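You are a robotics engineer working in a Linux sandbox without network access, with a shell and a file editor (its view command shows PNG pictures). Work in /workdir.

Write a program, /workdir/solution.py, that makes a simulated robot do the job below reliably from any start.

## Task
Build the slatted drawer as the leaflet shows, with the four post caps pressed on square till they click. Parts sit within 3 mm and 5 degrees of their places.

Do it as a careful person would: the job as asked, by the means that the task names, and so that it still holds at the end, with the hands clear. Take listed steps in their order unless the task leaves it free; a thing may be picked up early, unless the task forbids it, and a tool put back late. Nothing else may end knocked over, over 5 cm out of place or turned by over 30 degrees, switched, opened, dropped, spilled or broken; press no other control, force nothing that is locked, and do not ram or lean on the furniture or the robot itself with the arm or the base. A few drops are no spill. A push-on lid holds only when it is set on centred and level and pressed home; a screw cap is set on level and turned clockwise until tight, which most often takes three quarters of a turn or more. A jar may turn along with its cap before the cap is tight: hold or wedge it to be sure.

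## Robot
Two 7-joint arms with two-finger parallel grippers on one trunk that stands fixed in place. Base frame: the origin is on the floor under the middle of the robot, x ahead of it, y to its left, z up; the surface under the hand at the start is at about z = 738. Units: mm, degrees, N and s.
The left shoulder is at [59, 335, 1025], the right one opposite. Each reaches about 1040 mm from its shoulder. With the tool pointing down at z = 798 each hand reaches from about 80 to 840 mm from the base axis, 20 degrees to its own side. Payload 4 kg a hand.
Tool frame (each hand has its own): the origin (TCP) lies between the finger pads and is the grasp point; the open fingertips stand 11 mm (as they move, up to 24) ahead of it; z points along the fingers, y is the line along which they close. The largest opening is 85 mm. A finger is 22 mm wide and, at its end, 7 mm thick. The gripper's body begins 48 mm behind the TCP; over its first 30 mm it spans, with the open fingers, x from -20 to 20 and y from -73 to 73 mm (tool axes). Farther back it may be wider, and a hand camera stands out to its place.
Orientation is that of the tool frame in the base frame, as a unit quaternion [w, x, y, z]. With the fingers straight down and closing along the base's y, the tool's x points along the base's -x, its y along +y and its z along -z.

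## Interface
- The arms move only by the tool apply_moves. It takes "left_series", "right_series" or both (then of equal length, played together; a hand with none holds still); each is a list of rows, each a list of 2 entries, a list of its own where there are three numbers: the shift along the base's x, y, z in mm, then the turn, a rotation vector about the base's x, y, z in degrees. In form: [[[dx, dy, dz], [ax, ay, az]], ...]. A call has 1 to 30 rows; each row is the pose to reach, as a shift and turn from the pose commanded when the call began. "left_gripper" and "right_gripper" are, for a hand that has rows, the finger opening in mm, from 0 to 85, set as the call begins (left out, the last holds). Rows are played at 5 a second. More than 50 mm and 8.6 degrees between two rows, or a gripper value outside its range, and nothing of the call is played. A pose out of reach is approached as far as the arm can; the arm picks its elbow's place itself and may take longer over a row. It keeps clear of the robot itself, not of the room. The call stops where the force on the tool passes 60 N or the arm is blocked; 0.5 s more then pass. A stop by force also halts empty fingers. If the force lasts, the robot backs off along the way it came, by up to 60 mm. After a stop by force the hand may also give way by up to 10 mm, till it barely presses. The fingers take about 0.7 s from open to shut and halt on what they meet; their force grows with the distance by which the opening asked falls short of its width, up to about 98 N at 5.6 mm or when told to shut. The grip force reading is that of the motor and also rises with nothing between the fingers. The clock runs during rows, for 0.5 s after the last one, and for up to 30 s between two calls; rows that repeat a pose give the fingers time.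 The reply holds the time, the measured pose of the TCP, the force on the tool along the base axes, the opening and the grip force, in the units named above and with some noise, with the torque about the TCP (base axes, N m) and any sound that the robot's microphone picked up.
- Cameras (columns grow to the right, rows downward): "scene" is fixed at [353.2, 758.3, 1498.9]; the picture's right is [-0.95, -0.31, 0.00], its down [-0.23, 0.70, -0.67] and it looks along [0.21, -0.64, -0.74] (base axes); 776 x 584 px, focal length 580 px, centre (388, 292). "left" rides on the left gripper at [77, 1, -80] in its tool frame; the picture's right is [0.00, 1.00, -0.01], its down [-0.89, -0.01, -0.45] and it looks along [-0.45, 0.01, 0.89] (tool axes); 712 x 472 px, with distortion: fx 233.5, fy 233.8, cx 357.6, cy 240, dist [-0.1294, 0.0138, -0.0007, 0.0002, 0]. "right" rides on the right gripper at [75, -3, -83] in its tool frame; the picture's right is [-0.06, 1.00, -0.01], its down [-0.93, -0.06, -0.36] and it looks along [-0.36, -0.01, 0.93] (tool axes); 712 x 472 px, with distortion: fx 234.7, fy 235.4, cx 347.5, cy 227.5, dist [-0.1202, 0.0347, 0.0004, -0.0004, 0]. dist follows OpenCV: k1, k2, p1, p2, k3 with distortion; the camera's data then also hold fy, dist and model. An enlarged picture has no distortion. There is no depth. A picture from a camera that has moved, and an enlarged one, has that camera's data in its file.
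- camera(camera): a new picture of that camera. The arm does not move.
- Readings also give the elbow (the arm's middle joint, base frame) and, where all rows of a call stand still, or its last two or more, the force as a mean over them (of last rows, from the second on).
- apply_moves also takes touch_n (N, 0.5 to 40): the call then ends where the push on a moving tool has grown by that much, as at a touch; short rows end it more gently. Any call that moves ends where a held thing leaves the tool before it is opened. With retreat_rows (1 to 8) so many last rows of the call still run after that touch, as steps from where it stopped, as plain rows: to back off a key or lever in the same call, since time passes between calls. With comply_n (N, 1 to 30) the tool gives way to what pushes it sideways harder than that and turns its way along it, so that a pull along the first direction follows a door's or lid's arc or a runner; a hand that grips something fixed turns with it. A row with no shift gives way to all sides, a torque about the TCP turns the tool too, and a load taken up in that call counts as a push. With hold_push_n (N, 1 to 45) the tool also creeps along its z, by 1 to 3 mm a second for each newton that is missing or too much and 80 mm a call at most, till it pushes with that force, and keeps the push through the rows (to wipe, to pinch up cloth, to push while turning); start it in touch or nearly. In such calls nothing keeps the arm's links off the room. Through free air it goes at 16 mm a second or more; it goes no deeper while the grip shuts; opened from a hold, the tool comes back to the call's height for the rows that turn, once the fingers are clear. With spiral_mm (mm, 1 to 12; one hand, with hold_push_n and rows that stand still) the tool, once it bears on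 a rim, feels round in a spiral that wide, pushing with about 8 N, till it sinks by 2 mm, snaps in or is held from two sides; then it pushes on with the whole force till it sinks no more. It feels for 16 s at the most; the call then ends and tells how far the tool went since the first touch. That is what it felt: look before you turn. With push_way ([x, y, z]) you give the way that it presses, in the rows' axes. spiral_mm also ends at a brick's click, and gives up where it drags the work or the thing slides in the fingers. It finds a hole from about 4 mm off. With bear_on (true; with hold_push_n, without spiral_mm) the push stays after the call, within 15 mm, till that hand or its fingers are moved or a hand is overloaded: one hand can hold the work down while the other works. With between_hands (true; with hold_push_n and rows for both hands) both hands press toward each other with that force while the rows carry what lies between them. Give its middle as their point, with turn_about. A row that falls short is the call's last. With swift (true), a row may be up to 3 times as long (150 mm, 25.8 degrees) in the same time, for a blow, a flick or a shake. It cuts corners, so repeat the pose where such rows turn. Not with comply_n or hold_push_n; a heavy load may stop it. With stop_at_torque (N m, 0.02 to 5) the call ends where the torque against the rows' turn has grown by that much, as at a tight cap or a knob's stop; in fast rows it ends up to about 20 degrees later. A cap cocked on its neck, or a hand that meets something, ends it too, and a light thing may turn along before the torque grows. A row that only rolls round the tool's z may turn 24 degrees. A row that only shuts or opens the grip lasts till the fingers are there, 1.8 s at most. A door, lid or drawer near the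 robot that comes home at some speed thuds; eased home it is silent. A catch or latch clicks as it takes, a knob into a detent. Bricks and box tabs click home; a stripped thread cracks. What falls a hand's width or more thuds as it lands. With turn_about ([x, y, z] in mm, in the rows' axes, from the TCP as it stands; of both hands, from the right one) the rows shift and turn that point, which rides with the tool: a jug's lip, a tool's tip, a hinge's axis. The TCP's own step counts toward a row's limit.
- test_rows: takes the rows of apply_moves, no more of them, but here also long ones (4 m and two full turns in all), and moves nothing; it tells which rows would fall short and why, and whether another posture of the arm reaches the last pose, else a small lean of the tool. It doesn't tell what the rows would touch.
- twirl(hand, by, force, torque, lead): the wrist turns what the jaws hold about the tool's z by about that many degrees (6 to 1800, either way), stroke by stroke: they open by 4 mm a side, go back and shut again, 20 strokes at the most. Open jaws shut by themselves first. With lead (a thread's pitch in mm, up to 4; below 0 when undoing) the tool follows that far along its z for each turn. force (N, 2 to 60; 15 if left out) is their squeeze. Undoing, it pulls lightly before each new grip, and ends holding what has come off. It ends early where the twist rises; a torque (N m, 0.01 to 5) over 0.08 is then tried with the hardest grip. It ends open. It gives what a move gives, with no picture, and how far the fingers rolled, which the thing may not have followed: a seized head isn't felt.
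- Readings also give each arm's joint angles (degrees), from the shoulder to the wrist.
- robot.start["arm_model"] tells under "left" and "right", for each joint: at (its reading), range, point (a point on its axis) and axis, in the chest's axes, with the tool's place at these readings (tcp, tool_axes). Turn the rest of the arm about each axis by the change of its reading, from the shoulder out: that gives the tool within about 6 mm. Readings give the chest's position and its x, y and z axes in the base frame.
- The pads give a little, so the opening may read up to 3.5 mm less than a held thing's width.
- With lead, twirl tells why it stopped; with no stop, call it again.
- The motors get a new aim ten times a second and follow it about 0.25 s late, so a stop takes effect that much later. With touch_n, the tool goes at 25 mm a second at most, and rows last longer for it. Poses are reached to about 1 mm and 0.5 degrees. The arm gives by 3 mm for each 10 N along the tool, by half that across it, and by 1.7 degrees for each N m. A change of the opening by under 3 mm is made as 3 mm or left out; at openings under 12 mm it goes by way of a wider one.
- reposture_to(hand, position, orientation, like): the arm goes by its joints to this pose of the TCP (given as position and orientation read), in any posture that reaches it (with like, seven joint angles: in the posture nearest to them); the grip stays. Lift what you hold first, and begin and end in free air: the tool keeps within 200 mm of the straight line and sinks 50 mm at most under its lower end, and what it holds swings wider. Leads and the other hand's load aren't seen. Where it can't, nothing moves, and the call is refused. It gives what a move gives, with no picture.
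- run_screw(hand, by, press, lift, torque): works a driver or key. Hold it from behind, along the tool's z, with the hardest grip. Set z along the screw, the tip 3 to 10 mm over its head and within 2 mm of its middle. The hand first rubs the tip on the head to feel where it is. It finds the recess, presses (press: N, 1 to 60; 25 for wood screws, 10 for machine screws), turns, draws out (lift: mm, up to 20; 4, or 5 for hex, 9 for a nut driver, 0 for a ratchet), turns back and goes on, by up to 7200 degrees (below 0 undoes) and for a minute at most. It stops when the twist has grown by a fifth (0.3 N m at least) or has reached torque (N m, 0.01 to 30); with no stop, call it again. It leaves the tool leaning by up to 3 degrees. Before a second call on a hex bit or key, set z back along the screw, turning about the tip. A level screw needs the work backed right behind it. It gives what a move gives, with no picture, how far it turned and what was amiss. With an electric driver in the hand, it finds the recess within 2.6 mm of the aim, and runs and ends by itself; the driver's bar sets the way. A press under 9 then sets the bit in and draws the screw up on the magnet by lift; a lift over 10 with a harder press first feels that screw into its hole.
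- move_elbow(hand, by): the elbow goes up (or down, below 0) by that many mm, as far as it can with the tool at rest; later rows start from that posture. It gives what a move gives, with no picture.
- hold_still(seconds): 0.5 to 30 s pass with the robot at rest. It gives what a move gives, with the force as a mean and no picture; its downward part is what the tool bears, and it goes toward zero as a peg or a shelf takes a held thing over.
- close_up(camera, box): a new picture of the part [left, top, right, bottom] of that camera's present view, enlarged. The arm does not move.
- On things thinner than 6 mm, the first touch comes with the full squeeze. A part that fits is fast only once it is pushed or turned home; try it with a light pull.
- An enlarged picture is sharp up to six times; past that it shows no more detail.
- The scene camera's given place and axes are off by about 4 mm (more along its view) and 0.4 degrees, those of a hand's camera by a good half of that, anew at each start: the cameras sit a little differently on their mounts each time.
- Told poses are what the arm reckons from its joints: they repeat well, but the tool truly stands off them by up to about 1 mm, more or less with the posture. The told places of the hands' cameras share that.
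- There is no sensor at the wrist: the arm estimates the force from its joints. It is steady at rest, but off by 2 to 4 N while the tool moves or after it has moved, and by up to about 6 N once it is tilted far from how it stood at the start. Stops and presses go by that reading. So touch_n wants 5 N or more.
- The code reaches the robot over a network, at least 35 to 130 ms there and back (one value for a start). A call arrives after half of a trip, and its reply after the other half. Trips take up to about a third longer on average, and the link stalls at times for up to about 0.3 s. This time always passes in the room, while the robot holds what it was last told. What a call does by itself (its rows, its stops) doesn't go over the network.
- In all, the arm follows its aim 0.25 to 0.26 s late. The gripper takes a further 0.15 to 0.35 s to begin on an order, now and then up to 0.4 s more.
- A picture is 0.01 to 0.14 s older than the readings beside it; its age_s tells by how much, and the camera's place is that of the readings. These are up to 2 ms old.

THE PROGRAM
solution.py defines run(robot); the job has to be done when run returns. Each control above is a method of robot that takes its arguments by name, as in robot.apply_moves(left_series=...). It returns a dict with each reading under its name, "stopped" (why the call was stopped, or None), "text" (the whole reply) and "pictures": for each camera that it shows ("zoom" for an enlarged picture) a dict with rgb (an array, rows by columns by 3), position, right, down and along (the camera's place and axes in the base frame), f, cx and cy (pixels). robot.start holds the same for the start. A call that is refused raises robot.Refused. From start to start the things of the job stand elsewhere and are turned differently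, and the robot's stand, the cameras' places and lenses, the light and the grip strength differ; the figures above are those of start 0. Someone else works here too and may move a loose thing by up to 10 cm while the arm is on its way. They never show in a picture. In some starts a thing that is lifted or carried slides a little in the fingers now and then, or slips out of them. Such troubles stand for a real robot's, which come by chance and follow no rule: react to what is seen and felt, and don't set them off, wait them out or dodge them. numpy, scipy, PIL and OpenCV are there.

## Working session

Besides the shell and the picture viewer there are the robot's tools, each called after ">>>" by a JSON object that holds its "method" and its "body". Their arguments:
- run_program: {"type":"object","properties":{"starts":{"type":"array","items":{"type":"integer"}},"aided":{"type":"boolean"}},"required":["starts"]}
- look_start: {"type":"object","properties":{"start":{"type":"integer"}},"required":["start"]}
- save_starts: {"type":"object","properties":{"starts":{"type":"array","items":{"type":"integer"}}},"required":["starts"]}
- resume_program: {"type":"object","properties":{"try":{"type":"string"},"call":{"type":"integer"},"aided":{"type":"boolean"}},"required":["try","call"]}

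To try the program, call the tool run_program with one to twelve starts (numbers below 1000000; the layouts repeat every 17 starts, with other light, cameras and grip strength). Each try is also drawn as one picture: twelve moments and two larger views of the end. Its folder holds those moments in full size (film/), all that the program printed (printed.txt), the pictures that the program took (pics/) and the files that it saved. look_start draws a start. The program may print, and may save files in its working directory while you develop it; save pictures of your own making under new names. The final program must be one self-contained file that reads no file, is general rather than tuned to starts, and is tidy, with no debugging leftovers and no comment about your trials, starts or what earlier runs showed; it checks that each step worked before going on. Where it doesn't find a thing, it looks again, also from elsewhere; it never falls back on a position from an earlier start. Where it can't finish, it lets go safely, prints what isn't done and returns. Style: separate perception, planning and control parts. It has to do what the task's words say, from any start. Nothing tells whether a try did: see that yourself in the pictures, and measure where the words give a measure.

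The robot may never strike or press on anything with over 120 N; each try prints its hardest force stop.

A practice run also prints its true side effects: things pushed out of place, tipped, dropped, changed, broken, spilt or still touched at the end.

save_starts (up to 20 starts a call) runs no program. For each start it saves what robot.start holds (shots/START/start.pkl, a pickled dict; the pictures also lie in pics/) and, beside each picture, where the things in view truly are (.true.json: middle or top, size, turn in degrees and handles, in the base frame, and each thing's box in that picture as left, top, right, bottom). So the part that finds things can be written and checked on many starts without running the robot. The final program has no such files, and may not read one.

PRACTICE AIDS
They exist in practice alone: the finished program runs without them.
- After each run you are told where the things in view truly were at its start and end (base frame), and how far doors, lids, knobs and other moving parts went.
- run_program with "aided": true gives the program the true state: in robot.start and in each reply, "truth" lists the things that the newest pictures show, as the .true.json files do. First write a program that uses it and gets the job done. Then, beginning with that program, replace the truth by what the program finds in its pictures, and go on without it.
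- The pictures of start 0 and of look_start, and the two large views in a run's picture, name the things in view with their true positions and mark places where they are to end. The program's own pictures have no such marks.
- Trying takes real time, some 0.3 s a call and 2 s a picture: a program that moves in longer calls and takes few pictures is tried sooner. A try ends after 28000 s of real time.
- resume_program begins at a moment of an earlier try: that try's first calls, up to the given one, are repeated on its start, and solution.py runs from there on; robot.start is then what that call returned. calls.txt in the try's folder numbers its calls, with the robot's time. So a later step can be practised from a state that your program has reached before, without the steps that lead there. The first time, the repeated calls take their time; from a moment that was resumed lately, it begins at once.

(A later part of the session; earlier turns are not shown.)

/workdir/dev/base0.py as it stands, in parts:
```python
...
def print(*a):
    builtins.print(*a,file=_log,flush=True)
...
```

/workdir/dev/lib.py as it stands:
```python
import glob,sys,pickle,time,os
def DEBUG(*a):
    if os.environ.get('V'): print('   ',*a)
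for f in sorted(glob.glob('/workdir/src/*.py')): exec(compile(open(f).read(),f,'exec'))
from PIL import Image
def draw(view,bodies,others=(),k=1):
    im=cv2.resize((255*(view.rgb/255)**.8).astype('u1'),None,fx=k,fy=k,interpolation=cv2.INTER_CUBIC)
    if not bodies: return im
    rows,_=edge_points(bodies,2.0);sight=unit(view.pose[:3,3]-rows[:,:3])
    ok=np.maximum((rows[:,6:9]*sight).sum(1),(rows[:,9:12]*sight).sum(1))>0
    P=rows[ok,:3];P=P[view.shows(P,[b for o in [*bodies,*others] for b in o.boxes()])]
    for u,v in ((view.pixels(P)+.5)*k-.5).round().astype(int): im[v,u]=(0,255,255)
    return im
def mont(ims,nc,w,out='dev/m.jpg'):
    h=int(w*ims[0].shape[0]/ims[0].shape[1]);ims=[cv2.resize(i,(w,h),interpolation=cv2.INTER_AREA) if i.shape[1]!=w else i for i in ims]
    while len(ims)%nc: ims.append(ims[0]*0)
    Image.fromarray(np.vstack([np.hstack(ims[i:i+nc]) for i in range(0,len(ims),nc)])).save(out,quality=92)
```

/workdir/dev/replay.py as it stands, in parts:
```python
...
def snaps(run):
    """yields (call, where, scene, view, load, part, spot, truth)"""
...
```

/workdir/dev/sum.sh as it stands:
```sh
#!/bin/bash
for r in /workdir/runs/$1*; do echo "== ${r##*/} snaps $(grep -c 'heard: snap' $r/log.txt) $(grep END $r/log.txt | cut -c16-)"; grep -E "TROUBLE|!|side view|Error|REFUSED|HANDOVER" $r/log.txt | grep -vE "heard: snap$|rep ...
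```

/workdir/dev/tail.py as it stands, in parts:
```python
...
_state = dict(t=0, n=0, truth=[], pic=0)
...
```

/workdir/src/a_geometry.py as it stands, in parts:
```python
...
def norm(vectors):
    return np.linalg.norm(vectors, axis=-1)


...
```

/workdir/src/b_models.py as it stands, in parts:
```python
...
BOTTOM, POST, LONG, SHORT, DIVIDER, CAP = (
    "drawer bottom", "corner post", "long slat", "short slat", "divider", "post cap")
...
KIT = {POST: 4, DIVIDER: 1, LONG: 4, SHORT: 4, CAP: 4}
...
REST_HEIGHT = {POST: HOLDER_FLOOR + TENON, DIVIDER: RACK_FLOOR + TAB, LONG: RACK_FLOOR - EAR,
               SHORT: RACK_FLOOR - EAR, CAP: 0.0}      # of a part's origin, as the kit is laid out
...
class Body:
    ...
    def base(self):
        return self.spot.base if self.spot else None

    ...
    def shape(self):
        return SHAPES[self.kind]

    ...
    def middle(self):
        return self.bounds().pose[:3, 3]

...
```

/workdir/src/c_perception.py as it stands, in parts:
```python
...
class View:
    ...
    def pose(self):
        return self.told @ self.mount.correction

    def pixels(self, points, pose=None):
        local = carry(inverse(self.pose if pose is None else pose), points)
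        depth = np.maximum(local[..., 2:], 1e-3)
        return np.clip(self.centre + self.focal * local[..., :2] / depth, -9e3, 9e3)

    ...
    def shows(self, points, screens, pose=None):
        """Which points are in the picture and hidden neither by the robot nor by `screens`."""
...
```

>>> {"method": "run_program", "body": {"starts": [0,1,3,4,6,7,8,9,10,11,12,14], "aided": true}}

```text
start 0: the program ran to its end; ended at 307 s after 169 calls; force stops 0; side effects: sd long on the floor; picture: runs/015_start0/film.png
truly, at the start (base frame, mm): drawer bottom middle [531.0, 40.0, 747.0], turned -85.0 degrees; corner post middle [602.0, -232.0, 801.0], turned 132.0 degrees; corner post middle [559.0, -270.0, 801.0], turned 36.0 degrees; corner post middle [515.0, -309.0, 801.0], turned -48.0 degrees; corner post middle [472.0, -347.0, 801.0], turned -51.0 degrees; long slat middle [429.0, 408.0, 773.0], turned 74.0 degrees; long slat middle [462.0, 399.0, 773.0], turned 74.0 degrees; long slat middle [495.0, 389.0, 773.0], turned 74.0 degrees; long slat middle [527.0, 380.0, 773.0], turned 74.0 degrees; short slat middle [608.0, 348.0, 773.0], turned 59.0 degrees; short slat middle [637.0, 331.0, 773.0], turned 59.0 degrees; short slat middle [667.0, 313.0, 773.0], turned 59.0 degrees; short slat middle [696.0, 296.0, 773.0], turned 59.0 degrees; divider middle [725.0, 278.0, 798.0], turned 59.0 degrees; post cap middle [671.0, -31.0, 745.0], turned -50.0 degrees; post cap middle [345.0, -160.0, 745.0], turned 127.0 degrees
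truly, at the end (base frame, mm): drawer bottom middle [532.0, 41.0, 747.0], turned -85.0 degrees; corner post middle [592.0, 162.0, 799.0], turned -175.0 degrees; corner post middle [611.0, -68.0, 799.0], turned 95.0 degrees; corner post middle [516.0, -309.0, 801.0], turned -49.0 degrees; corner post middle [390.0, 17.0, 751.0], turned -162.0 degrees; long slat middle [-274.0, 497.0, 2.0], turned -37.0 degrees; long slat middle [470.0, 386.0, 775.0], turned 74.0 degrees; long slat middle [495.0, 388.0, 773.0], turned 74.0 degrees; long slat middle [527.0, 380.0, 773.0], turned 74.0 degrees; short slat middle [544.0, -53.0, 779.0], turned 7.0 degrees; short slat middle [637.0, 331.0, 773.0], turned 59.0 degrees; short slat middle [666.0, 313.0, 773.0], turned 59.0 degrees; short slat middle [696.0, 296.0, 773.0], turned 59.0 degrees; divider middle [688.0, 128.0, 742.0], turned 43.0 degrees; post cap middle [671.0, -31.0, 745.0], turned -50.0 degrees; post cap middle [410.0, -76.0, 745.0], turned -20.0 degrees

start 1: the program ran to its end; ended at 450 s after 241 calls; force stops 0; side effects: none; picture: runs/015_start1/film.png
truly, at the start (base frame, mm): drawer bottom middle [581.0, 165.0, 746.0], turned -70.0 degrees; corner post middle [488.0, 8.0, 796.0], turned 11.0 degrees; corner post middle [498.0, -46.0, 796.0], turned -164.0 degrees; corner post middle [508.0, -99.0, 796.0], turned 7.0 degrees; corner post middle [518.0, -153.0, 796.0], turned 99.0 degrees; long slat middle [383.0, 415.0, 769.0], turned 104.0 degrees; long slat middle [414.0, 423.0, 769.0], turned 104.0 degrees; long slat middle [445.0, 431.0, 769.0], turned 104.0 degrees; long slat middle [475.0, 438.0, 769.0], turned -76.0 degrees; short slat middle [598.0, 427.0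, 769.0], turned 96.0 degrees; short slat middle [630.0, 430.0, 769.0], turned 96.0 degrees; short slat middle [661.0, 433.0, 769.0], turned 96.0 degrees; short slat middle [693.0, 436.0, 769.0], turned 96.0 degrees; divider middle [726.0, 426.0, 793.0], turned 96.0 degrees; post cap middle [423.0, 184.0, 744.0], turned -98.0 degrees; post cap middle [607.0, -162.0, 744.0], turned 21.0 degrees
truly, at the end (base frame, mm): drawer bottom middle [580.0, 162.0, 746.0], turned -69.0 degrees; corner post middle [557.0, 38.0, 794.0], turned 20.0 degrees; corner post middle [481.0, 240.0, 794.0], turned -69.0 degrees; corner post middle [680.0, 85.0, 794.0], turned 110.0 degrees; corner post middle [603.0, 286.0, 794.0], turned -159.0 degrees; long slat middle [415.0, 305.0, 754.0], turned 35.0 degrees; long slat middle [440.0, 425.0, 775.0], turned 108.0 degrees; long slat middle [642.0, 186.0, 775.0], turned -69.0 degrees; long slat middle [519.0, 139.0, 775.0], turned 111.0 degrees; short slat middle [619.0, 62.0, 775.0], turned -159.0 degrees; short slat middle [563.0, 381.0, 741.0], turned 132.0 degrees; short slat middle [661.0, 433.0, 769.0], turned 96.0 degrees; short slat middle [693.0, 436.0, 769.0], turned 96.0 degrees; divider middle [628.0, 296.0, 778.0], turned 139.0 degrees; post cap middle [423.0, 184.0, 744.0], turned -98.0 degrees; post cap middle [607.0, -162.0, 744.0], turned 21.0 degrees

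start 3: the program ran to its end; ended at 296 s after 169 calls; force stops 0; side effects: none; picture: runs/015_start3/film.png
truly, at the start (base frame, mm): drawer bottom middle [597.0, 38.0, 756.0], turned 5.0 degrees; corner post middle [621.0, -107.0, 810.0], turned 10.0 degrees; corner post middle [626.0, -166.0, 810.0], turned -86.0 degrees; corner post middle [630.0, -224.0, 810.0], turned -171.0 degrees; corner post middle [635.0, -283.0, 810.0], turned 8.0 degrees; long slat middle [414.0, 276.0, 782.0], turned 95.0 degrees; long slat middle [449.0, 279.0, 782.0], turned 95.0 degrees; long slat middle [483.0, 281.0, 782.0], turned 95.0 degrees; long slat middle [517.0, 284.0, 782.0], turned 95.0 degrees; short slat middle [587.0, 333.0, 782.0], turned 89.0 degrees; short slat middle [622.0, 332.0, 782.0], turned 88.0 degrees; short slat middle [656.0, 330.0, 782.0], turned 88.0 degrees; short slat middle [691.0, 329.0, 782.0], turned 88.0 degrees; divider middle [725.0, 328.0, 807.0], turned 88.0 degrees; post cap middle [515.0, -159.0, 754.0], turned 58.0 degrees; post cap middle [769.0, -247.0, 754.0], turned 49.0 degrees
truly, at the end (base frame, mm): drawer bottom middle [599.0, 37.0, 756.0], turned 5.0 degrees; corner post middle [721.0, -23.0, 808.0], turned 95.0 degrees; corner post middle [709.0, 118.0, 808.0], turned -175.0 degrees; corner post middle [481.0, -148.0, 760.0], turned -40.0 degrees; corner post middle [634.0, -283.0, 810.0], turned 9.0 degrees; long slat middle [375.0, 263.0, 751.0], turned 94.0 degrees; long slat middle [449.0, 279.0, 782.0], turned 95.0 degrees; long slat middle [483.0, 281.0, 782.0], turned 95.0 degrees; long slat middle [517.0, 284.0, 782.0], turned 94.0 degrees; short slat middle [549.0, 238.0,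 766.0], turned 87.0 degrees; short slat middle [622.0, 331.0, 782.0], turned 88.0 degrees; short slat middle [657.0, 343.0, 782.0], turned 88.0 degrees; short slat middle [691.0, 330.0, 782.0], turned 88.0 degrees; divider middle [586.0, 184.0, 771.0], turned 57.0 degrees; post cap middle [574.0, -200.0, 754.0], turned -168.0 degrees; post cap middle [769.0, -247.0, 754.0], turned 49.0 degrees

start 4: the program ran to its end; ended at 296 s after 167 calls; force stops 0; side effects: none; picture: runs/015_start4/film.png
truly, at the start (base frame, mm): drawer bottom middle [390.0, -53.0, 752.0], turned -92.0 degrees; corner post middle [492.0, -258.0, 809.0], turned -13.0 degrees; corner post middle [478.0, -318.0, 809.0], turned -103.0 degrees; corner post middle [464.0, -377.0, 809.0], turned 171.0 degrees; corner post middle [449.0, -437.0, 809.0], turned -16.0 degrees; long slat middle [319.0, 236.0, 779.0], turned 85.0 degrees; long slat middle [355.0, 233.0, 779.0], turned 85.0 degrees; long slat middle [391.0, 230.0, 779.0], turned -95.0 degrees; long slat middle [427.0, 226.0, 779.0], turned 85.0 degrees; short slat middle [519.0, 246.0, 779.0], turned 82.0 degrees; short slat middle [554.0, 241.0, 779.0], turned 82.0 degrees; short slat middle [590.0, 235.0, 779.0], turned 82.0 degrees; short slat middle [626.0, 230.0, 779.0], turned 82.0 degrees; divider middle [661.0, 225.0, 806.0], turned 82.0 degrees; post cap middle [302.0, -359.0, 750.0], turned 94.0 degrees; post cap middle [257.0, -265.0, 750.0], turned -178.0 degrees
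truly, at the end (base frame, mm): drawer bottom middle [389.0, -53.0, 752.0], turned -92.0 degrees; corner post middle [311.0, -172.0, 807.0], turned -2.0 degrees; corner post middle [478.0, -318.0, 809.0], turned -103.0 degrees; corner post middle [468.0, 67.0, 807.0], turned 178.0 degrees; corner post middle [471.0, -435.0, 778.0], turned 18.0 degrees; long slat middle [331.0, 223.0, 782.0], turned 85.0 degrees; long slat middle [357.0, 233.0, 780.0], turned 85.0 degrees; long slat middle [391.0, 230.0, 779.0], turned -95.0 degrees; long slat middle [427.0, 226.0, 779.0], turned 85.0 degrees; short slat middle [395.0, -135.0, 786.0], turned 170.0 degrees; short slat middle [554.0, 241.0, 779.0], turned 82.0 degrees; short slat middle [590.0, 235.0, 779.0], turned 82.0 degrees; short slat middle [625.0, 230.0, 779.0], turned 82.0 degrees; divider middle [541.0, -90.0, 777.0], turned -2.0 degrees; post cap middle [302.0, -359.0, 750.0], turned 94.0 degrees; post cap middle [283.0, -249.0, 750.0], turned -98.0 degrees

start 6: the program ran to its end; ended at 463 s after 236 calls; force stops 0; side effects: none; picture: runs/015_start6/film.png
truly, at the start (base frame, mm): drawer bottom middle [582.0, -73.0, 757.0], turned 170.0 degrees; corner post middle [490.0, -246.0, 809.0], turned -32.0 degrees; corner post middle [461.0, -293.0, 809.0], turned -122.0 degrees; corner post middle [431.0, -340.0, 809.0], turned -116.0 degrees; corner post middle [402.0, -387.0, 809.0], turned -126.0 degrees; long slat middle [375.0, 209.0, 782.0], turned 78.0 degrees; long slat middle [407.0, 202.0, 782.0], turned 78.0 degrees; long slat middle [439.0, 195.0, 782.0], turned 78.0 degrees; long slat middle [476.0, 210.0, 782.0], turned 78.0 degrees; short slat middle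 [590.0, 227.0, 782.0], turned 105.0 degrees; short slat middle [622.0, 235.0, 782.0], turned 105.0 degrees; short slat middle [653.0, 244.0, 782.0], turned 105.0 degrees; short slat middle [685.0, 252.0, 782.0], turned 105.0 degrees; divider middle [716.0, 261.0, 806.0], turned 105.0 degrees; post cap middle [301.0, -437.0, 756.0], turned -114.0 degrees; post cap middle [318.0, -77.0, 756.0], turned -170.0 degrees
truly, at the end (base frame, mm): drawer bottom middle [584.0, -73.0, 757.0], turned 170.0 degrees; corner post middle [463.0, -120.0, 807.0], turned -10.0 degrees; corner post middle [681.0, -159.0, 807.0], turned 80.0 degrees; corner post middle [487.0, 13.0, 807.0], turned -100.0 degrees; corner post middle [705.0, -27.0, 807.0], turned 170.0 degrees; long slat middle [470.0, 121.0, 753.0], turned 32.0 degrees; long slat middle [407.0, 202.0, 782.0], turned 78.0 degrees; long slat middle [571.0, -140.0, 788.0], turned -10.0 degrees; long slat middle [596.0, -7.0, 788.0], turned -10.0 degrees; short slat middle [475.0, -53.0, 788.0], turned 80.0 degrees; short slat middle [693.0, -93.0, 788.0], turned 80.0 degrees; short slat middle [693.0, -93.0, 831.0], turned 80.0 degrees; short slat middle [475.0, -53.0, 831.0], turned 80.0 degrees; divider middle [590.0, 225.0, 806.0], turned 105.0 degrees; post cap middle [301.0, -437.0, 756.0], turned -114.0 degrees; post cap middle [318.0, -77.0, 756.0], turned -170.0 degrees
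.seize(hand, part, grip)
                ~~~~~~~~~~^^^^^^^^^^^^^^^^^^
  File "solution.py", line 1697, in seize
    self.travel(hand, hand.arm.clamp(raised(part.pose @ grip.pose, reach_in + LOOK)), grip.opening)
                      ^^^^^^^^
AttributeError: 'NoneType' object has no attribute 'arm'

start 7: the program ran to its end; ended at 511 s after 272 calls; force stops 0; side effects: none; picture: runs/015_start7/film.png
truly, at the start (base frame, mm): drawer bottom middle [564.0, 72.0, 753.0], turned 97.0 degrees; corner post middle [568.0, -106.0, 803.0], turned -7.0 degrees; corner post middle [558.0, -159.0, 803.0], turned -101.0 degrees; corner post middle [547.0, -213.0, 803.0], turned -103.0 degrees; corner post middle [537.0, -266.0, 803.0], turned -105.0 degrees; long slat middle [483.0, 373.0, 777.0], turned 68.0 degrees; long slat middle [512.0, 361.0, 777.0], turned 68.0 degrees; long slat middle [542.0, 349.0, 777.0], turned 68.0 degrees; long slat middle [572.0, 337.0, 777.0], turned 68.0 degrees; short slat middle [676.0, 318.0, 777.0], turned -66.0 degrees; short slat middle [705.0, 331.0, 777.0], turned 114.0 degrees; short slat middle [734.0, 344.0, 777.0], turned 114.0 degrees; short slat middle [763.0, 357.0, 777.0], turned 114.0 degrees; divider middle [792.0, 371.0, 800.0], turned -66.0 degrees; post cap middle [411.0, -118.0, 751.0], turned -154.0 degrees; post cap middle [327.0, -92.0, 751.0], turned -93.0 degrees
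truly, at the end (base frame, mm): drawer bottom middle [563.0, 71.0, 753.0], turned 98.0 degrees; corner post middle [614.0, 187.0, 801.0], turned -174.0 degrees; corner post middle [483.0, 169.0, 801.0], turned -83.0 degrees; corner post middle [642.0, -28.0, 801.0], turned 98.0 degrees; corner post middle [511.0, -45.0, 801.0], turned 8.0 degrees; long slat middle [436.0, 280.0, 748.0], turned -1.0 degrees; long slat middle [497.0, 62.0, 782.0], turned -82.0 degrees; long slat middle [543.0, 353.0, 777.0], turned 69.0 degrees; long slat middle [628.0, 79.0, 782.0], turned 98.0 degrees; short slat middle [577.0, -37.0, 782.0], turned 8.0 degrees; short slat middle [548.0, 178.0, 782.0], turned -173.0 degrees; short slat middle [647.0, 262.0, 765.0], turned 148.0 degrees; short slat middle [576.0, -37.0, 825.0], turned -172.0 degrees; divider middle [719.0, 136.0, 748.0], turned 73.0 degrees; post cap middle [411.0, -118.0, 751.0], turned -154.0 degrees; post cap middle [465.0, -57.0, 751.0], turned -43.0 degrees

start 8: the program ran to its end; ended at 304 s after 165 calls; force stops 0; side effects: none; picture: runs/015_start8/film.png
truly, at the start (base frame, mm): drawer bottom middle [435.0, 106.0, 740.0], turned -180.0 degrees; corner post middle [478.0, -82.0, 794.0], turned 40.0 degrees; corner post middle [516.0, -127.0, 794.0], turned 135.0 degrees; corner post middle [554.0, -172.0, 794.0], turned 37.0 degrees; corner post middle [591.0, -217.0, 794.0], turned 134.0 degrees; long slat middle [308.0, 368.0, 766.0], turned 66.0 degrees; long slat middle [340.0, 354.0, 766.0], turned 66.0 degrees; long slat middle [372.0, 340.0, 766.0], turned 66.0 degrees; long slat middle [403.0, 327.0, 766.0], turned 66.0 degrees; short slat middle [515.0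, 356.0, 766.0], turned 68.0 degrees; short slat middle [547.0, 343.0, 766.0], turned 68.0 degrees; short slat middle [578.0, 330.0, 766.0], turned 68.0 degrees; short slat middle [610.0, 317.0, 766.0], turned 68.0 degrees; divider middle [642.0, 304.0, 791.0], turned 68.0 degrees; post cap middle [407.0, -115.0, 738.0], turned -108.0 degrees; post cap middle [313.0, -217.0, 738.0], turned -90.0 degrees
truly, at the end (base frame, mm): drawer bottom middle [435.0, 106.0, 740.0], turned 180.0 degrees; corner post middle [355.0, -105.0, 744.0], turned 20.0 degrees; corner post middle [551.0, 35.0, 792.0], turned 90.0 degrees; corner post middle [553.0, -172.0, 794.0], turned 37.0 degrees; corner post middle [318.0, 177.0, 792.0], turned -89.0 degrees; long slat middle [361.0, 100.0, 753.0], turned 4.0 degrees; long slat middle [340.0, 354.0, 766.0], turned 66.0 degrees; long slat middle [371.0, 340.0, 766.0], turned 66.0 degrees; long slat middle [403.0, 327.0, 766.0], turned 65.0 degrees; short slat middle [376.0, 204.0, 750.0], turned -113.0 degrees; short slat middle [547.0, 343.0, 766.0], turned 68.0 degrees; short slat middle [579.0, 330.0, 766.0], turned 68.0 degrees; short slat middle [610.0, 317.0, 766.0], turned 68.0 degrees; divider middle [462.0, 188.0, 754.0], turned 86.0 degrees; post cap middle [407.0, -115.0, 738.0], turned -108.0 degrees; post cap middle [315.0, -214.0, 738.0], turned -91.0 degrees

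start 9: the program ran to its end; ended at 584 s after 297 calls; force stops 0; side effects: none; picture: runs/015_start9/film.png
truly, at the start (base frame, mm): drawer bottom middle [572.0, 83.0, 746.0], turned -96.0 degrees; corner post middle [604.0, -214.0, 798.0], turned 127.0 degrees; corner post middle [637.0, -259.0, 798.0], turned 34.0 degrees; corner post middle [670.0, -305.0, 798.0], turned 121.0 degrees; corner post middle [704.0, -351.0, 798.0], turned 132.0 degrees; long slat middle [409.0, 439.0, 771.0], turned 81.0 degrees; long slat middle [442.0, 434.0, 771.0], turned 81.0 degrees; long slat middle [475.0, 429.0, 771.0], turned 81.0 degrees; long slat middle [508.0, 424.0, 771.0], turned 81.0 degrees; short slat middle [612.0, 401.0, 771.0], turned 77.0 degrees; short slat middle [644.0, 394.0, 771.0], turned 77.0 degrees; short slat middle [677.0, 386.0, 771.0], turned -104.0 degrees; short slat middle [709.0, 379.0, 771.0], turned 77.0 degrees; divider middle [741.0, 372.0, 795.0], turned 77.0 degrees; post cap middle [678.0, -19.0, 744.0], turned -102.0 degrees; post cap middle [440.0, -238.0, 744.0], turned 63.0 degrees
truly, at the end (base frame, mm): drawer bottom middle [574.0, 82.0, 746.0], turned -96.0 degrees; corner post middle [655.0, 185.0, 796.0], turned 174.0 degrees; corner post middle [630.0, -38.0, 796.0], turned 83.0 degrees; corner post middle [494.0, -22.0, 796.0], turned -6.0 degrees; corner post middle [519.0, 201.0, 796.0], turned -96.0 degrees; long slat middle [642.0, 74.0, 821.0], turned -97.0 degrees; long slat middle [642.0, 74.0, 777.0], turned 84.0 degrees; long slat middle [506.0, 90.0, 777.0], turned 84.0 degrees; long slat middle [505.0, 351.0, 777.0], turned 81.0 degrees; short slat middle [586.0, 193.0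, 777.0], turned 173.0 degrees; short slat middle [562.0, -30.0, 777.0], turned 173.0 degrees; short slat middle [595.0, 274.0, 741.0], turned -101.0 degrees; short slat middle [706.0, 380.0, 771.0], turned 77.0 degrees; divider middle [632.0, 338.0, 764.0], turned 79.0 degrees; post cap middle [678.0, -19.0, 744.0], turned -102.0 degrees; post cap middle [440.0, -238.0, 744.0], turned 63.0 degrees

start 10: the program ran to its end; ended at 297 s after 165 calls; force stops 0; side effects: none; picture: runs/015_start10/film.png
truly, at the start (base frame, mm): drawer bottom middle [583.0, 39.0, 746.0], turned -102.0 degrees; corner post middle [639.0, -201.0, 796.0], turned -20.0 degrees; corner post middle [625.0, -254.0, 796.0], turned -15.0 degrees; corner post middle [611.0, -306.0, 796.0], turned 159.0 degrees; corner post middle [596.0, -359.0, 796.0], turned -111.0 degrees; long slat middle [382.0, 342.0, 770.0], turned 82.0 degrees; long slat middle [414.0, 338.0, 770.0], turned 82.0 degrees; long slat middle [446.0, 333.0, 770.0], turned 82.0 degrees; long slat middle [477.0, 329.0, 770.0], turned 82.0 degrees; short slat middle [600.0, 335.0, 770.0], turned 97.0 degrees; short slat middle [632.0, 339.0, 770.0], turned 97.0 degrees; short slat middle [664.0, 343.0, 770.0], turned 97.0 degrees; short slat middle [695.0, 346.0, 770.0], turned 97.0 degrees; divider middle [727.0, 350.0, 793.0], turned 97.0 degrees; post cap middle [434.0, 76.0, 744.0], turned -145.0 degrees; post cap middle [739.0, -440.0, 744.0], turned 173.0 degrees
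truly, at the end (base frame, mm): drawer bottom middle [582.0, 38.0, 746.0], turned -102.0 degrees; corner post middle [639.0, -201.0, 796.0], turned -20.0 degrees; corner post middle [541.0, 158.0, 794.0], turned -102.0 degrees; corner post middle [669.0, 130.0, 794.0], turned 169.0 degrees; corner post middle [698.0, -81.0, 750.0], turned 158.0 degrees; long slat middle [474.0, 219.0, 758.0], turned 0.0 degrees; long slat middle [414.0, 338.0, 770.0], turned 82.0 degrees; long slat middle [446.0, 333.0, 770.0], turned 82.0 degrees; long slat middle [477.0, 331.0, 770.0], turned 82.0 degrees; short slat middle [582.0, -15.0, 776.0], turned 156.0 degrees; short slat middle [632.0, 339.0, 770.0], turned 97.0 degrees; short slat middle [663.0, 342.0, 770.0], turned 97.0 degrees; short slat middle [695.0, 350.0, 770.0], turned 96.0 degrees; divider middle [745.0, 248.0, 741.0], turned 85.0 degrees; post cap middle [368.0, 159.0, 744.0], turned -138.0 degrees; post cap middle [739.0, -440.0, 744.0], turned 173.0 degrees

start 11: the program ran to its end; ended at 320 s after 181 calls; force stops 0; side effects: none; picture: runs/015_start11/film.png
truly, at the start (base frame, mm): drawer bottom middle [535.0, 277.0, 757.0], turned 4.0 degrees; corner post middle [704.0, 62.0, 810.0], turned -116.0 degrees; corner post middle [682.0, 7.0, 810.0], turned 66.0 degrees; corner post middle [660.0, -47.0, 810.0], turned -22.0 degrees; corner post middle [638.0, -101.0, 810.0], turned 68.0 degrees; long slat middle [287.0, 513.0, 782.0], turned 88.0 degrees; long slat middle [321.0, 511.0, 782.0], turned 88.0 degrees; long slat middle [356.0, 510.0, 782.0], turned 88.0 degrees; long slat middle [390.0, 509.0, 782.0], turned 88.0 degrees; short slat middle [534.0, 452.0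, 782.0], turned 106.0 degrees; short slat middle [567.0, 462.0, 782.0], turned 106.0 degrees; short slat middle [600.0, 471.0, 782.0], turned 106.0 degrees; short slat middle [633.0, 480.0, 782.0], turned 106.0 degrees; divider middle [665.0, 490.0, 807.0], turned 106.0 degrees; post cap middle [360.0, 83.0, 755.0], turned 159.0 degrees; post cap middle [415.0, -148.0, 755.0], turned 89.0 degrees
truly, at the end (base frame, mm): drawer bottom middle [537.0, 276.0, 757.0], turned 3.0 degrees; corner post middle [649.0, 353.0, 808.0], turned -177.0 degrees; corner post middle [656.0, 212.0, 808.0], turned 93.0 degrees; corner post middle [417.0, 340.0, 808.0], turned -87.0 degrees; corner post middle [523.0, 59.0, 804.0], turned 37.0 degrees; long slat middle [497.0, 245.0, 786.0], turned 10.0 degrees; long slat middle [321.0, 511.0, 782.0], turned 88.0 degrees; long slat middle [356.0, 510.0, 782.0], turned 88.0 degrees; long slat middle [390.0, 509.0, 782.0], turned 88.0 degrees; short slat middle [472.0, 311.0, 770.0], turned 95.0 degrees; short slat middle [567.0, 462.0, 782.0], turned 106.0 degrees; short slat middle [600.0, 471.0, 782.0], turned 106.0 degrees; short slat middle [632.0, 480.0, 782.0], turned 106.0 degrees; divider middle [569.0, 330.0, 809.0], turned 96.0 degrees; post cap middle [382.0, 124.0, 755.0], turned 140.0 degrees; post cap middle [415.0, -148.0, 755.0], turned 89.0 degrees

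start 12: the program ran to its end; ended at 327 s after 169 calls; force stops 0; side effects: none; picture: runs/015_start12/film.png
truly, at the start (base frame, mm): drawer bottom middle [448.0, 116.0, 750.0], turned -5.0 degrees; corner post middle [532.0, -189.0, 801.0], turned -10.0 degrees; corner post middle [522.0, -245.0, 801.0], turned -100.0 degrees; corner post middle [512.0, -300.0, 801.0], turned -106.0 degrees; corner post middle [502.0, -355.0, 801.0], turned 83.0 degrees; long slat middle [426.0, 353.0, 774.0], turned 115.0 degrees; long slat middle [455.0, 367.0, 774.0], turned 115.0 degrees; long slat middle [485.0, 381.0, 774.0], turned 115.0 degrees; long slat middle [515.0, 395.0, 774.0], turned 115.0 degrees; short slat middle [613.0, 349.0, 774.0], turned 105.0 degrees; short slat middle [645.0, 357.0, 774.0], turned 105.0 degrees; short slat middle [677.0, 366.0, 774.0], turned 105.0 degrees; short slat middle [708.0, 374.0, 774.0], turned 105.0 degrees; divider middle [740.0, 383.0, 799.0], turned 105.0 degrees; post cap middle [512.0, -436.0, 748.0], turned -17.0 degrees; post cap middle [403.0, -69.0, 748.0], turned -146.0 degrees
truly, at the end (base frame, mm): drawer bottom middle [448.0, 116.0, 750.0], turned -5.0 degrees; corner post middle [565.0, 175.0, 800.0], turned 175.0 degrees; corner post middle [522.0, -245.0, 801.0], turned -101.0 degrees; corner post middle [554.0, 39.0, 800.0], turned 86.0 degrees; corner post middle [456.0, -419.0, 760.0], turned -136.0 degrees; long slat middle [412.0, 296.0, 745.0], turned 126.0 degrees; long slat middle [455.0, 368.0, 774.0], turned 115.0 degrees; long slat middle [485.0, 381.0, 774.0], turned 116.0 degrees; long slat middle [512.0, 401.0, 774.0], turned 115.0 degrees; short slat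 middle [634.0, 274.0, 761.0], turned 105.0 degrees; short slat middle [644.0, 357.0, 774.0], turned 105.0 degrees; short slat middle [677.0, 366.0, 774.0], turned 105.0 degrees; short slat middle [708.0, 374.0, 774.0], turned 105.0 degrees; divider middle [601.0, 255.0, 764.0], turned 56.0 degrees; post cap middle [512.0, -440.0, 748.0], turned -21.0 degrees; post cap middle [403.0, -69.0, 748.0], turned -146.0 degrees

start 14: the program ran to its end; ended at 290 s after 163 calls; force stops 0; side effects: none; picture: runs/015_start14/film.png
truly, at the start (base frame, mm): drawer bottom middle [553.0, 96.0, 740.0], turned -108.0 degrees; corner post middle [598.0, -159.0, 789.0], turned 137.0 degrees; corner post middle [566.0, -202.0, 789.0], turned -127.0 degrees; corner post middle [533.0, -246.0, 789.0], turned 141.0 degrees; corner post middle [501.0, -289.0, 789.0], turned -37.0 degrees; long slat middle [347.0, 337.0, 763.0], turned 104.0 degrees; long slat middle [378.0, 345.0, 763.0], turned 104.0 degrees; long slat middle [408.0, 353.0, 763.0], turned 104.0 degrees; long slat middle [439.0, 360.0, 763.0], turned 104.0 degrees; short slat middle [543.0, 326.0, 763.0], turned -80.0 degrees; short slat middle [574.0, 331.0, 763.0], turned 100.0 degrees; short slat middle [605.0, 336.0, 763.0], turned -80.0 degrees; short slat middle [636.0, 341.0, 763.0], turned 100.0 degrees; divider middle [670.0, 330.0, 787.0], turned 101.0 degrees; post cap middle [388.0, 154.0, 738.0], turned -131.0 degrees; post cap middle [416.0, -326.0, 738.0], turned 125.0 degrees
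truly, at the end (base frame, mm): drawer bottom middle [554.0, 97.0, 740.0], turned -108.0 degrees; corner post middle [650.0, 177.0, 787.0], turned 162.0 degrees; corner post middle [526.0, 219.0, 787.0], turned -109.0 degrees; corner post middle [528.0, -241.0, 789.0], turned 137.0 degrees; corner post middle [422.0, -159.0, 743.0], turned 66.0 degrees; long slat middle [522.0, 177.0, 752.0], turned -159.0 degrees; long slat middle [378.0, 345.0, 763.0], turned 104.0 degrees; long slat middle [409.0, 353.0, 763.0], turned 104.0 degrees; long slat middle [439.0, 361.0, 763.0], turned 104.0 degrees; short slat middle [526.0, 82.0, 752.0], turned -33.0 degrees; short slat middle [574.0, 331.0, 763.0], turned 100.0 degrees; short slat middle [608.0, 316.0, 764.0], turned -81.0 degrees; short slat middle [636.0, 342.0, 763.0], turned 99.0 degrees; divider middle [658.0, 254.0, 735.0], turned 3.0 degrees; post cap middle [361.0, 151.0, 738.0], turned -151.0 degrees; post cap middle [416.0, -326.0, 738.0], turned 125.0 degrees
```

```bash
cd /workdir && cat > dev/falls.py <<'EOF'
# the last survey of a run, with the true places of the parts that the scene doesn't know
exec(open('/workdir/dev/replay.py').read())
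def fall_case(run,first=False):
    blocks=[]
    for s in snaps(run):
        if s.where[0]=='survey' and 'get_bearings' not in s.where:
            if not blocks or len(blocks[-1])==16: blocks.append([])
            blocks[-1].append(s)
    if not blocks: return None
    ss=blocks[first if first is not False else -1];S=ss[0].S;views=[s.mk() for s in ss];T=ss[-1].truth;_state['truth']=T
    for b in S.bodies:
        if b.spot and b.base and b.base.kind!=BOTTOM: b.pose[2,3]=S.table+REST_HEIGHT[b.kind]*S.scale
    lost=[t for t in T if t['name'] in KIT and not any(b.kind==t['name'] and norm(b.middle()-t['centre'])<8 for b in S.bodies)]
    return S,views,lost
def crop(v,p,bodies=(),others=(),w=400,h=300,k=1.5):
    im=draw(v,list(bodies),others,k);u,r=np.int32(v.pixels(np.array(p,float))*k);im=cv2.copyMakeBorder(im,h,h,w,w,0);u=np.clip(u,-w//2,im.shape[1]-w-w//2);r=np.clip(r,-h//2,im.shape[0]-h-h//2)
    return im[r+h//2:r+h//2+h,u+w//2:u+w//2+w].copy()
def bestview(views,p):
    p=np.array(p,float);return min(views,key=lambda v:norm(v.pose[:2,3]-p[:2])+1000*(1-v.shows(p+np.array([[0,0,0],[50,0,0],[-50,0,0],[0,50,0],[0,-50,0]]),[]).mean()))
EOF
cat > /tmp/a.py <<'EOF'
exec(open('/workdir/dev/falls.py').read())
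ims=[]
for run in sorted(glob.glob('runs/015*')):
    c=fall_case(run[5:])
    if not c: continue
    S,views,lost=c
    for t in lost:
        if t['centre'][2]<700: continue
        im=crop(bestview(views,t['centre']),t['centre'],w=240,h=200,k=1.1);cv2.putText(im,'%s %s t%d'%(run[14:],t['name'][:6],t['tilt']),(3,14),0,.5,(255,255,255),1);cv2.circle(im,(120,100),2,(0,255,255),-1);ims.append(im)
print(len(ims));mont(ims,8,240)
EOF
OMP_NUM_THREADS=1 python3 /tmp/a.py; dev/sum.sh 015 | grep -v thud | head -50
```

```text
52
== 015_start0 snaps 0 cpu 25 n=15 worst shift 1165.0 long slat yaw 167 corner post tilt 180 post cap
== 015_start1 snaps 0 cpu 35 n=15 worst shift 297.2 long slat yaw 76 long slat tilt 90 short slat
== 015_start10 snaps 0 cpu 26 n=15 worst shift 389.1 post cap yaw 98 corner post tilt 90 corner post
== 015_start11 snaps 0 cpu 26 n=15 worst shift 363.5 post cap yaw 85 long slat tilt 90 short slat
== 015_start12 snaps 0 cpu 25 n=15 worst shift 490.9 post cap yaw 174 corner post tilt 98 corner post
== 015_start14 snaps 0 cpu 29 n=15 worst shift 358.0 post cap yaw 84 corner post tilt 90 corner post
== 015_start3 snaps 0 cpu 27 n=15 worst shift 301.6 short slat yaw 90 long slat tilt 90 corner post
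== 015_start4 snaps 0 cpu 27 n=15 worst shift 290.8 long slat yaw 169 corner post tilt 90 corner post
== 015_start6 snaps 0 cpu 40 n=15 worst shift 370.0 post cap yaw 88 long slat tilt 90 long slat
AttributeError: 'NoneType' object has no attribute 'arm'
== 015_start7 snaps 0 cpu 36 n=15 worst shift 286.0 long slat yaw 81 long slat tilt 180 post cap
== 015_start8 snaps 0 cpu 27 n=15 worst shift 271.4 post cap yaw 66 long slat tilt 90 corner post
== 015_start9 snaps 0 cpu 33 n=15 worst shift 263.4 divider yaw 85 short slat tilt 90 short slat
191  394.4   side view [0.9 0.4 -4.6 | -0.1 0.2 0.9]
203  423.8   side view [1.3 0.5 -4.1 | 0.0 -1.3 0.5]
```

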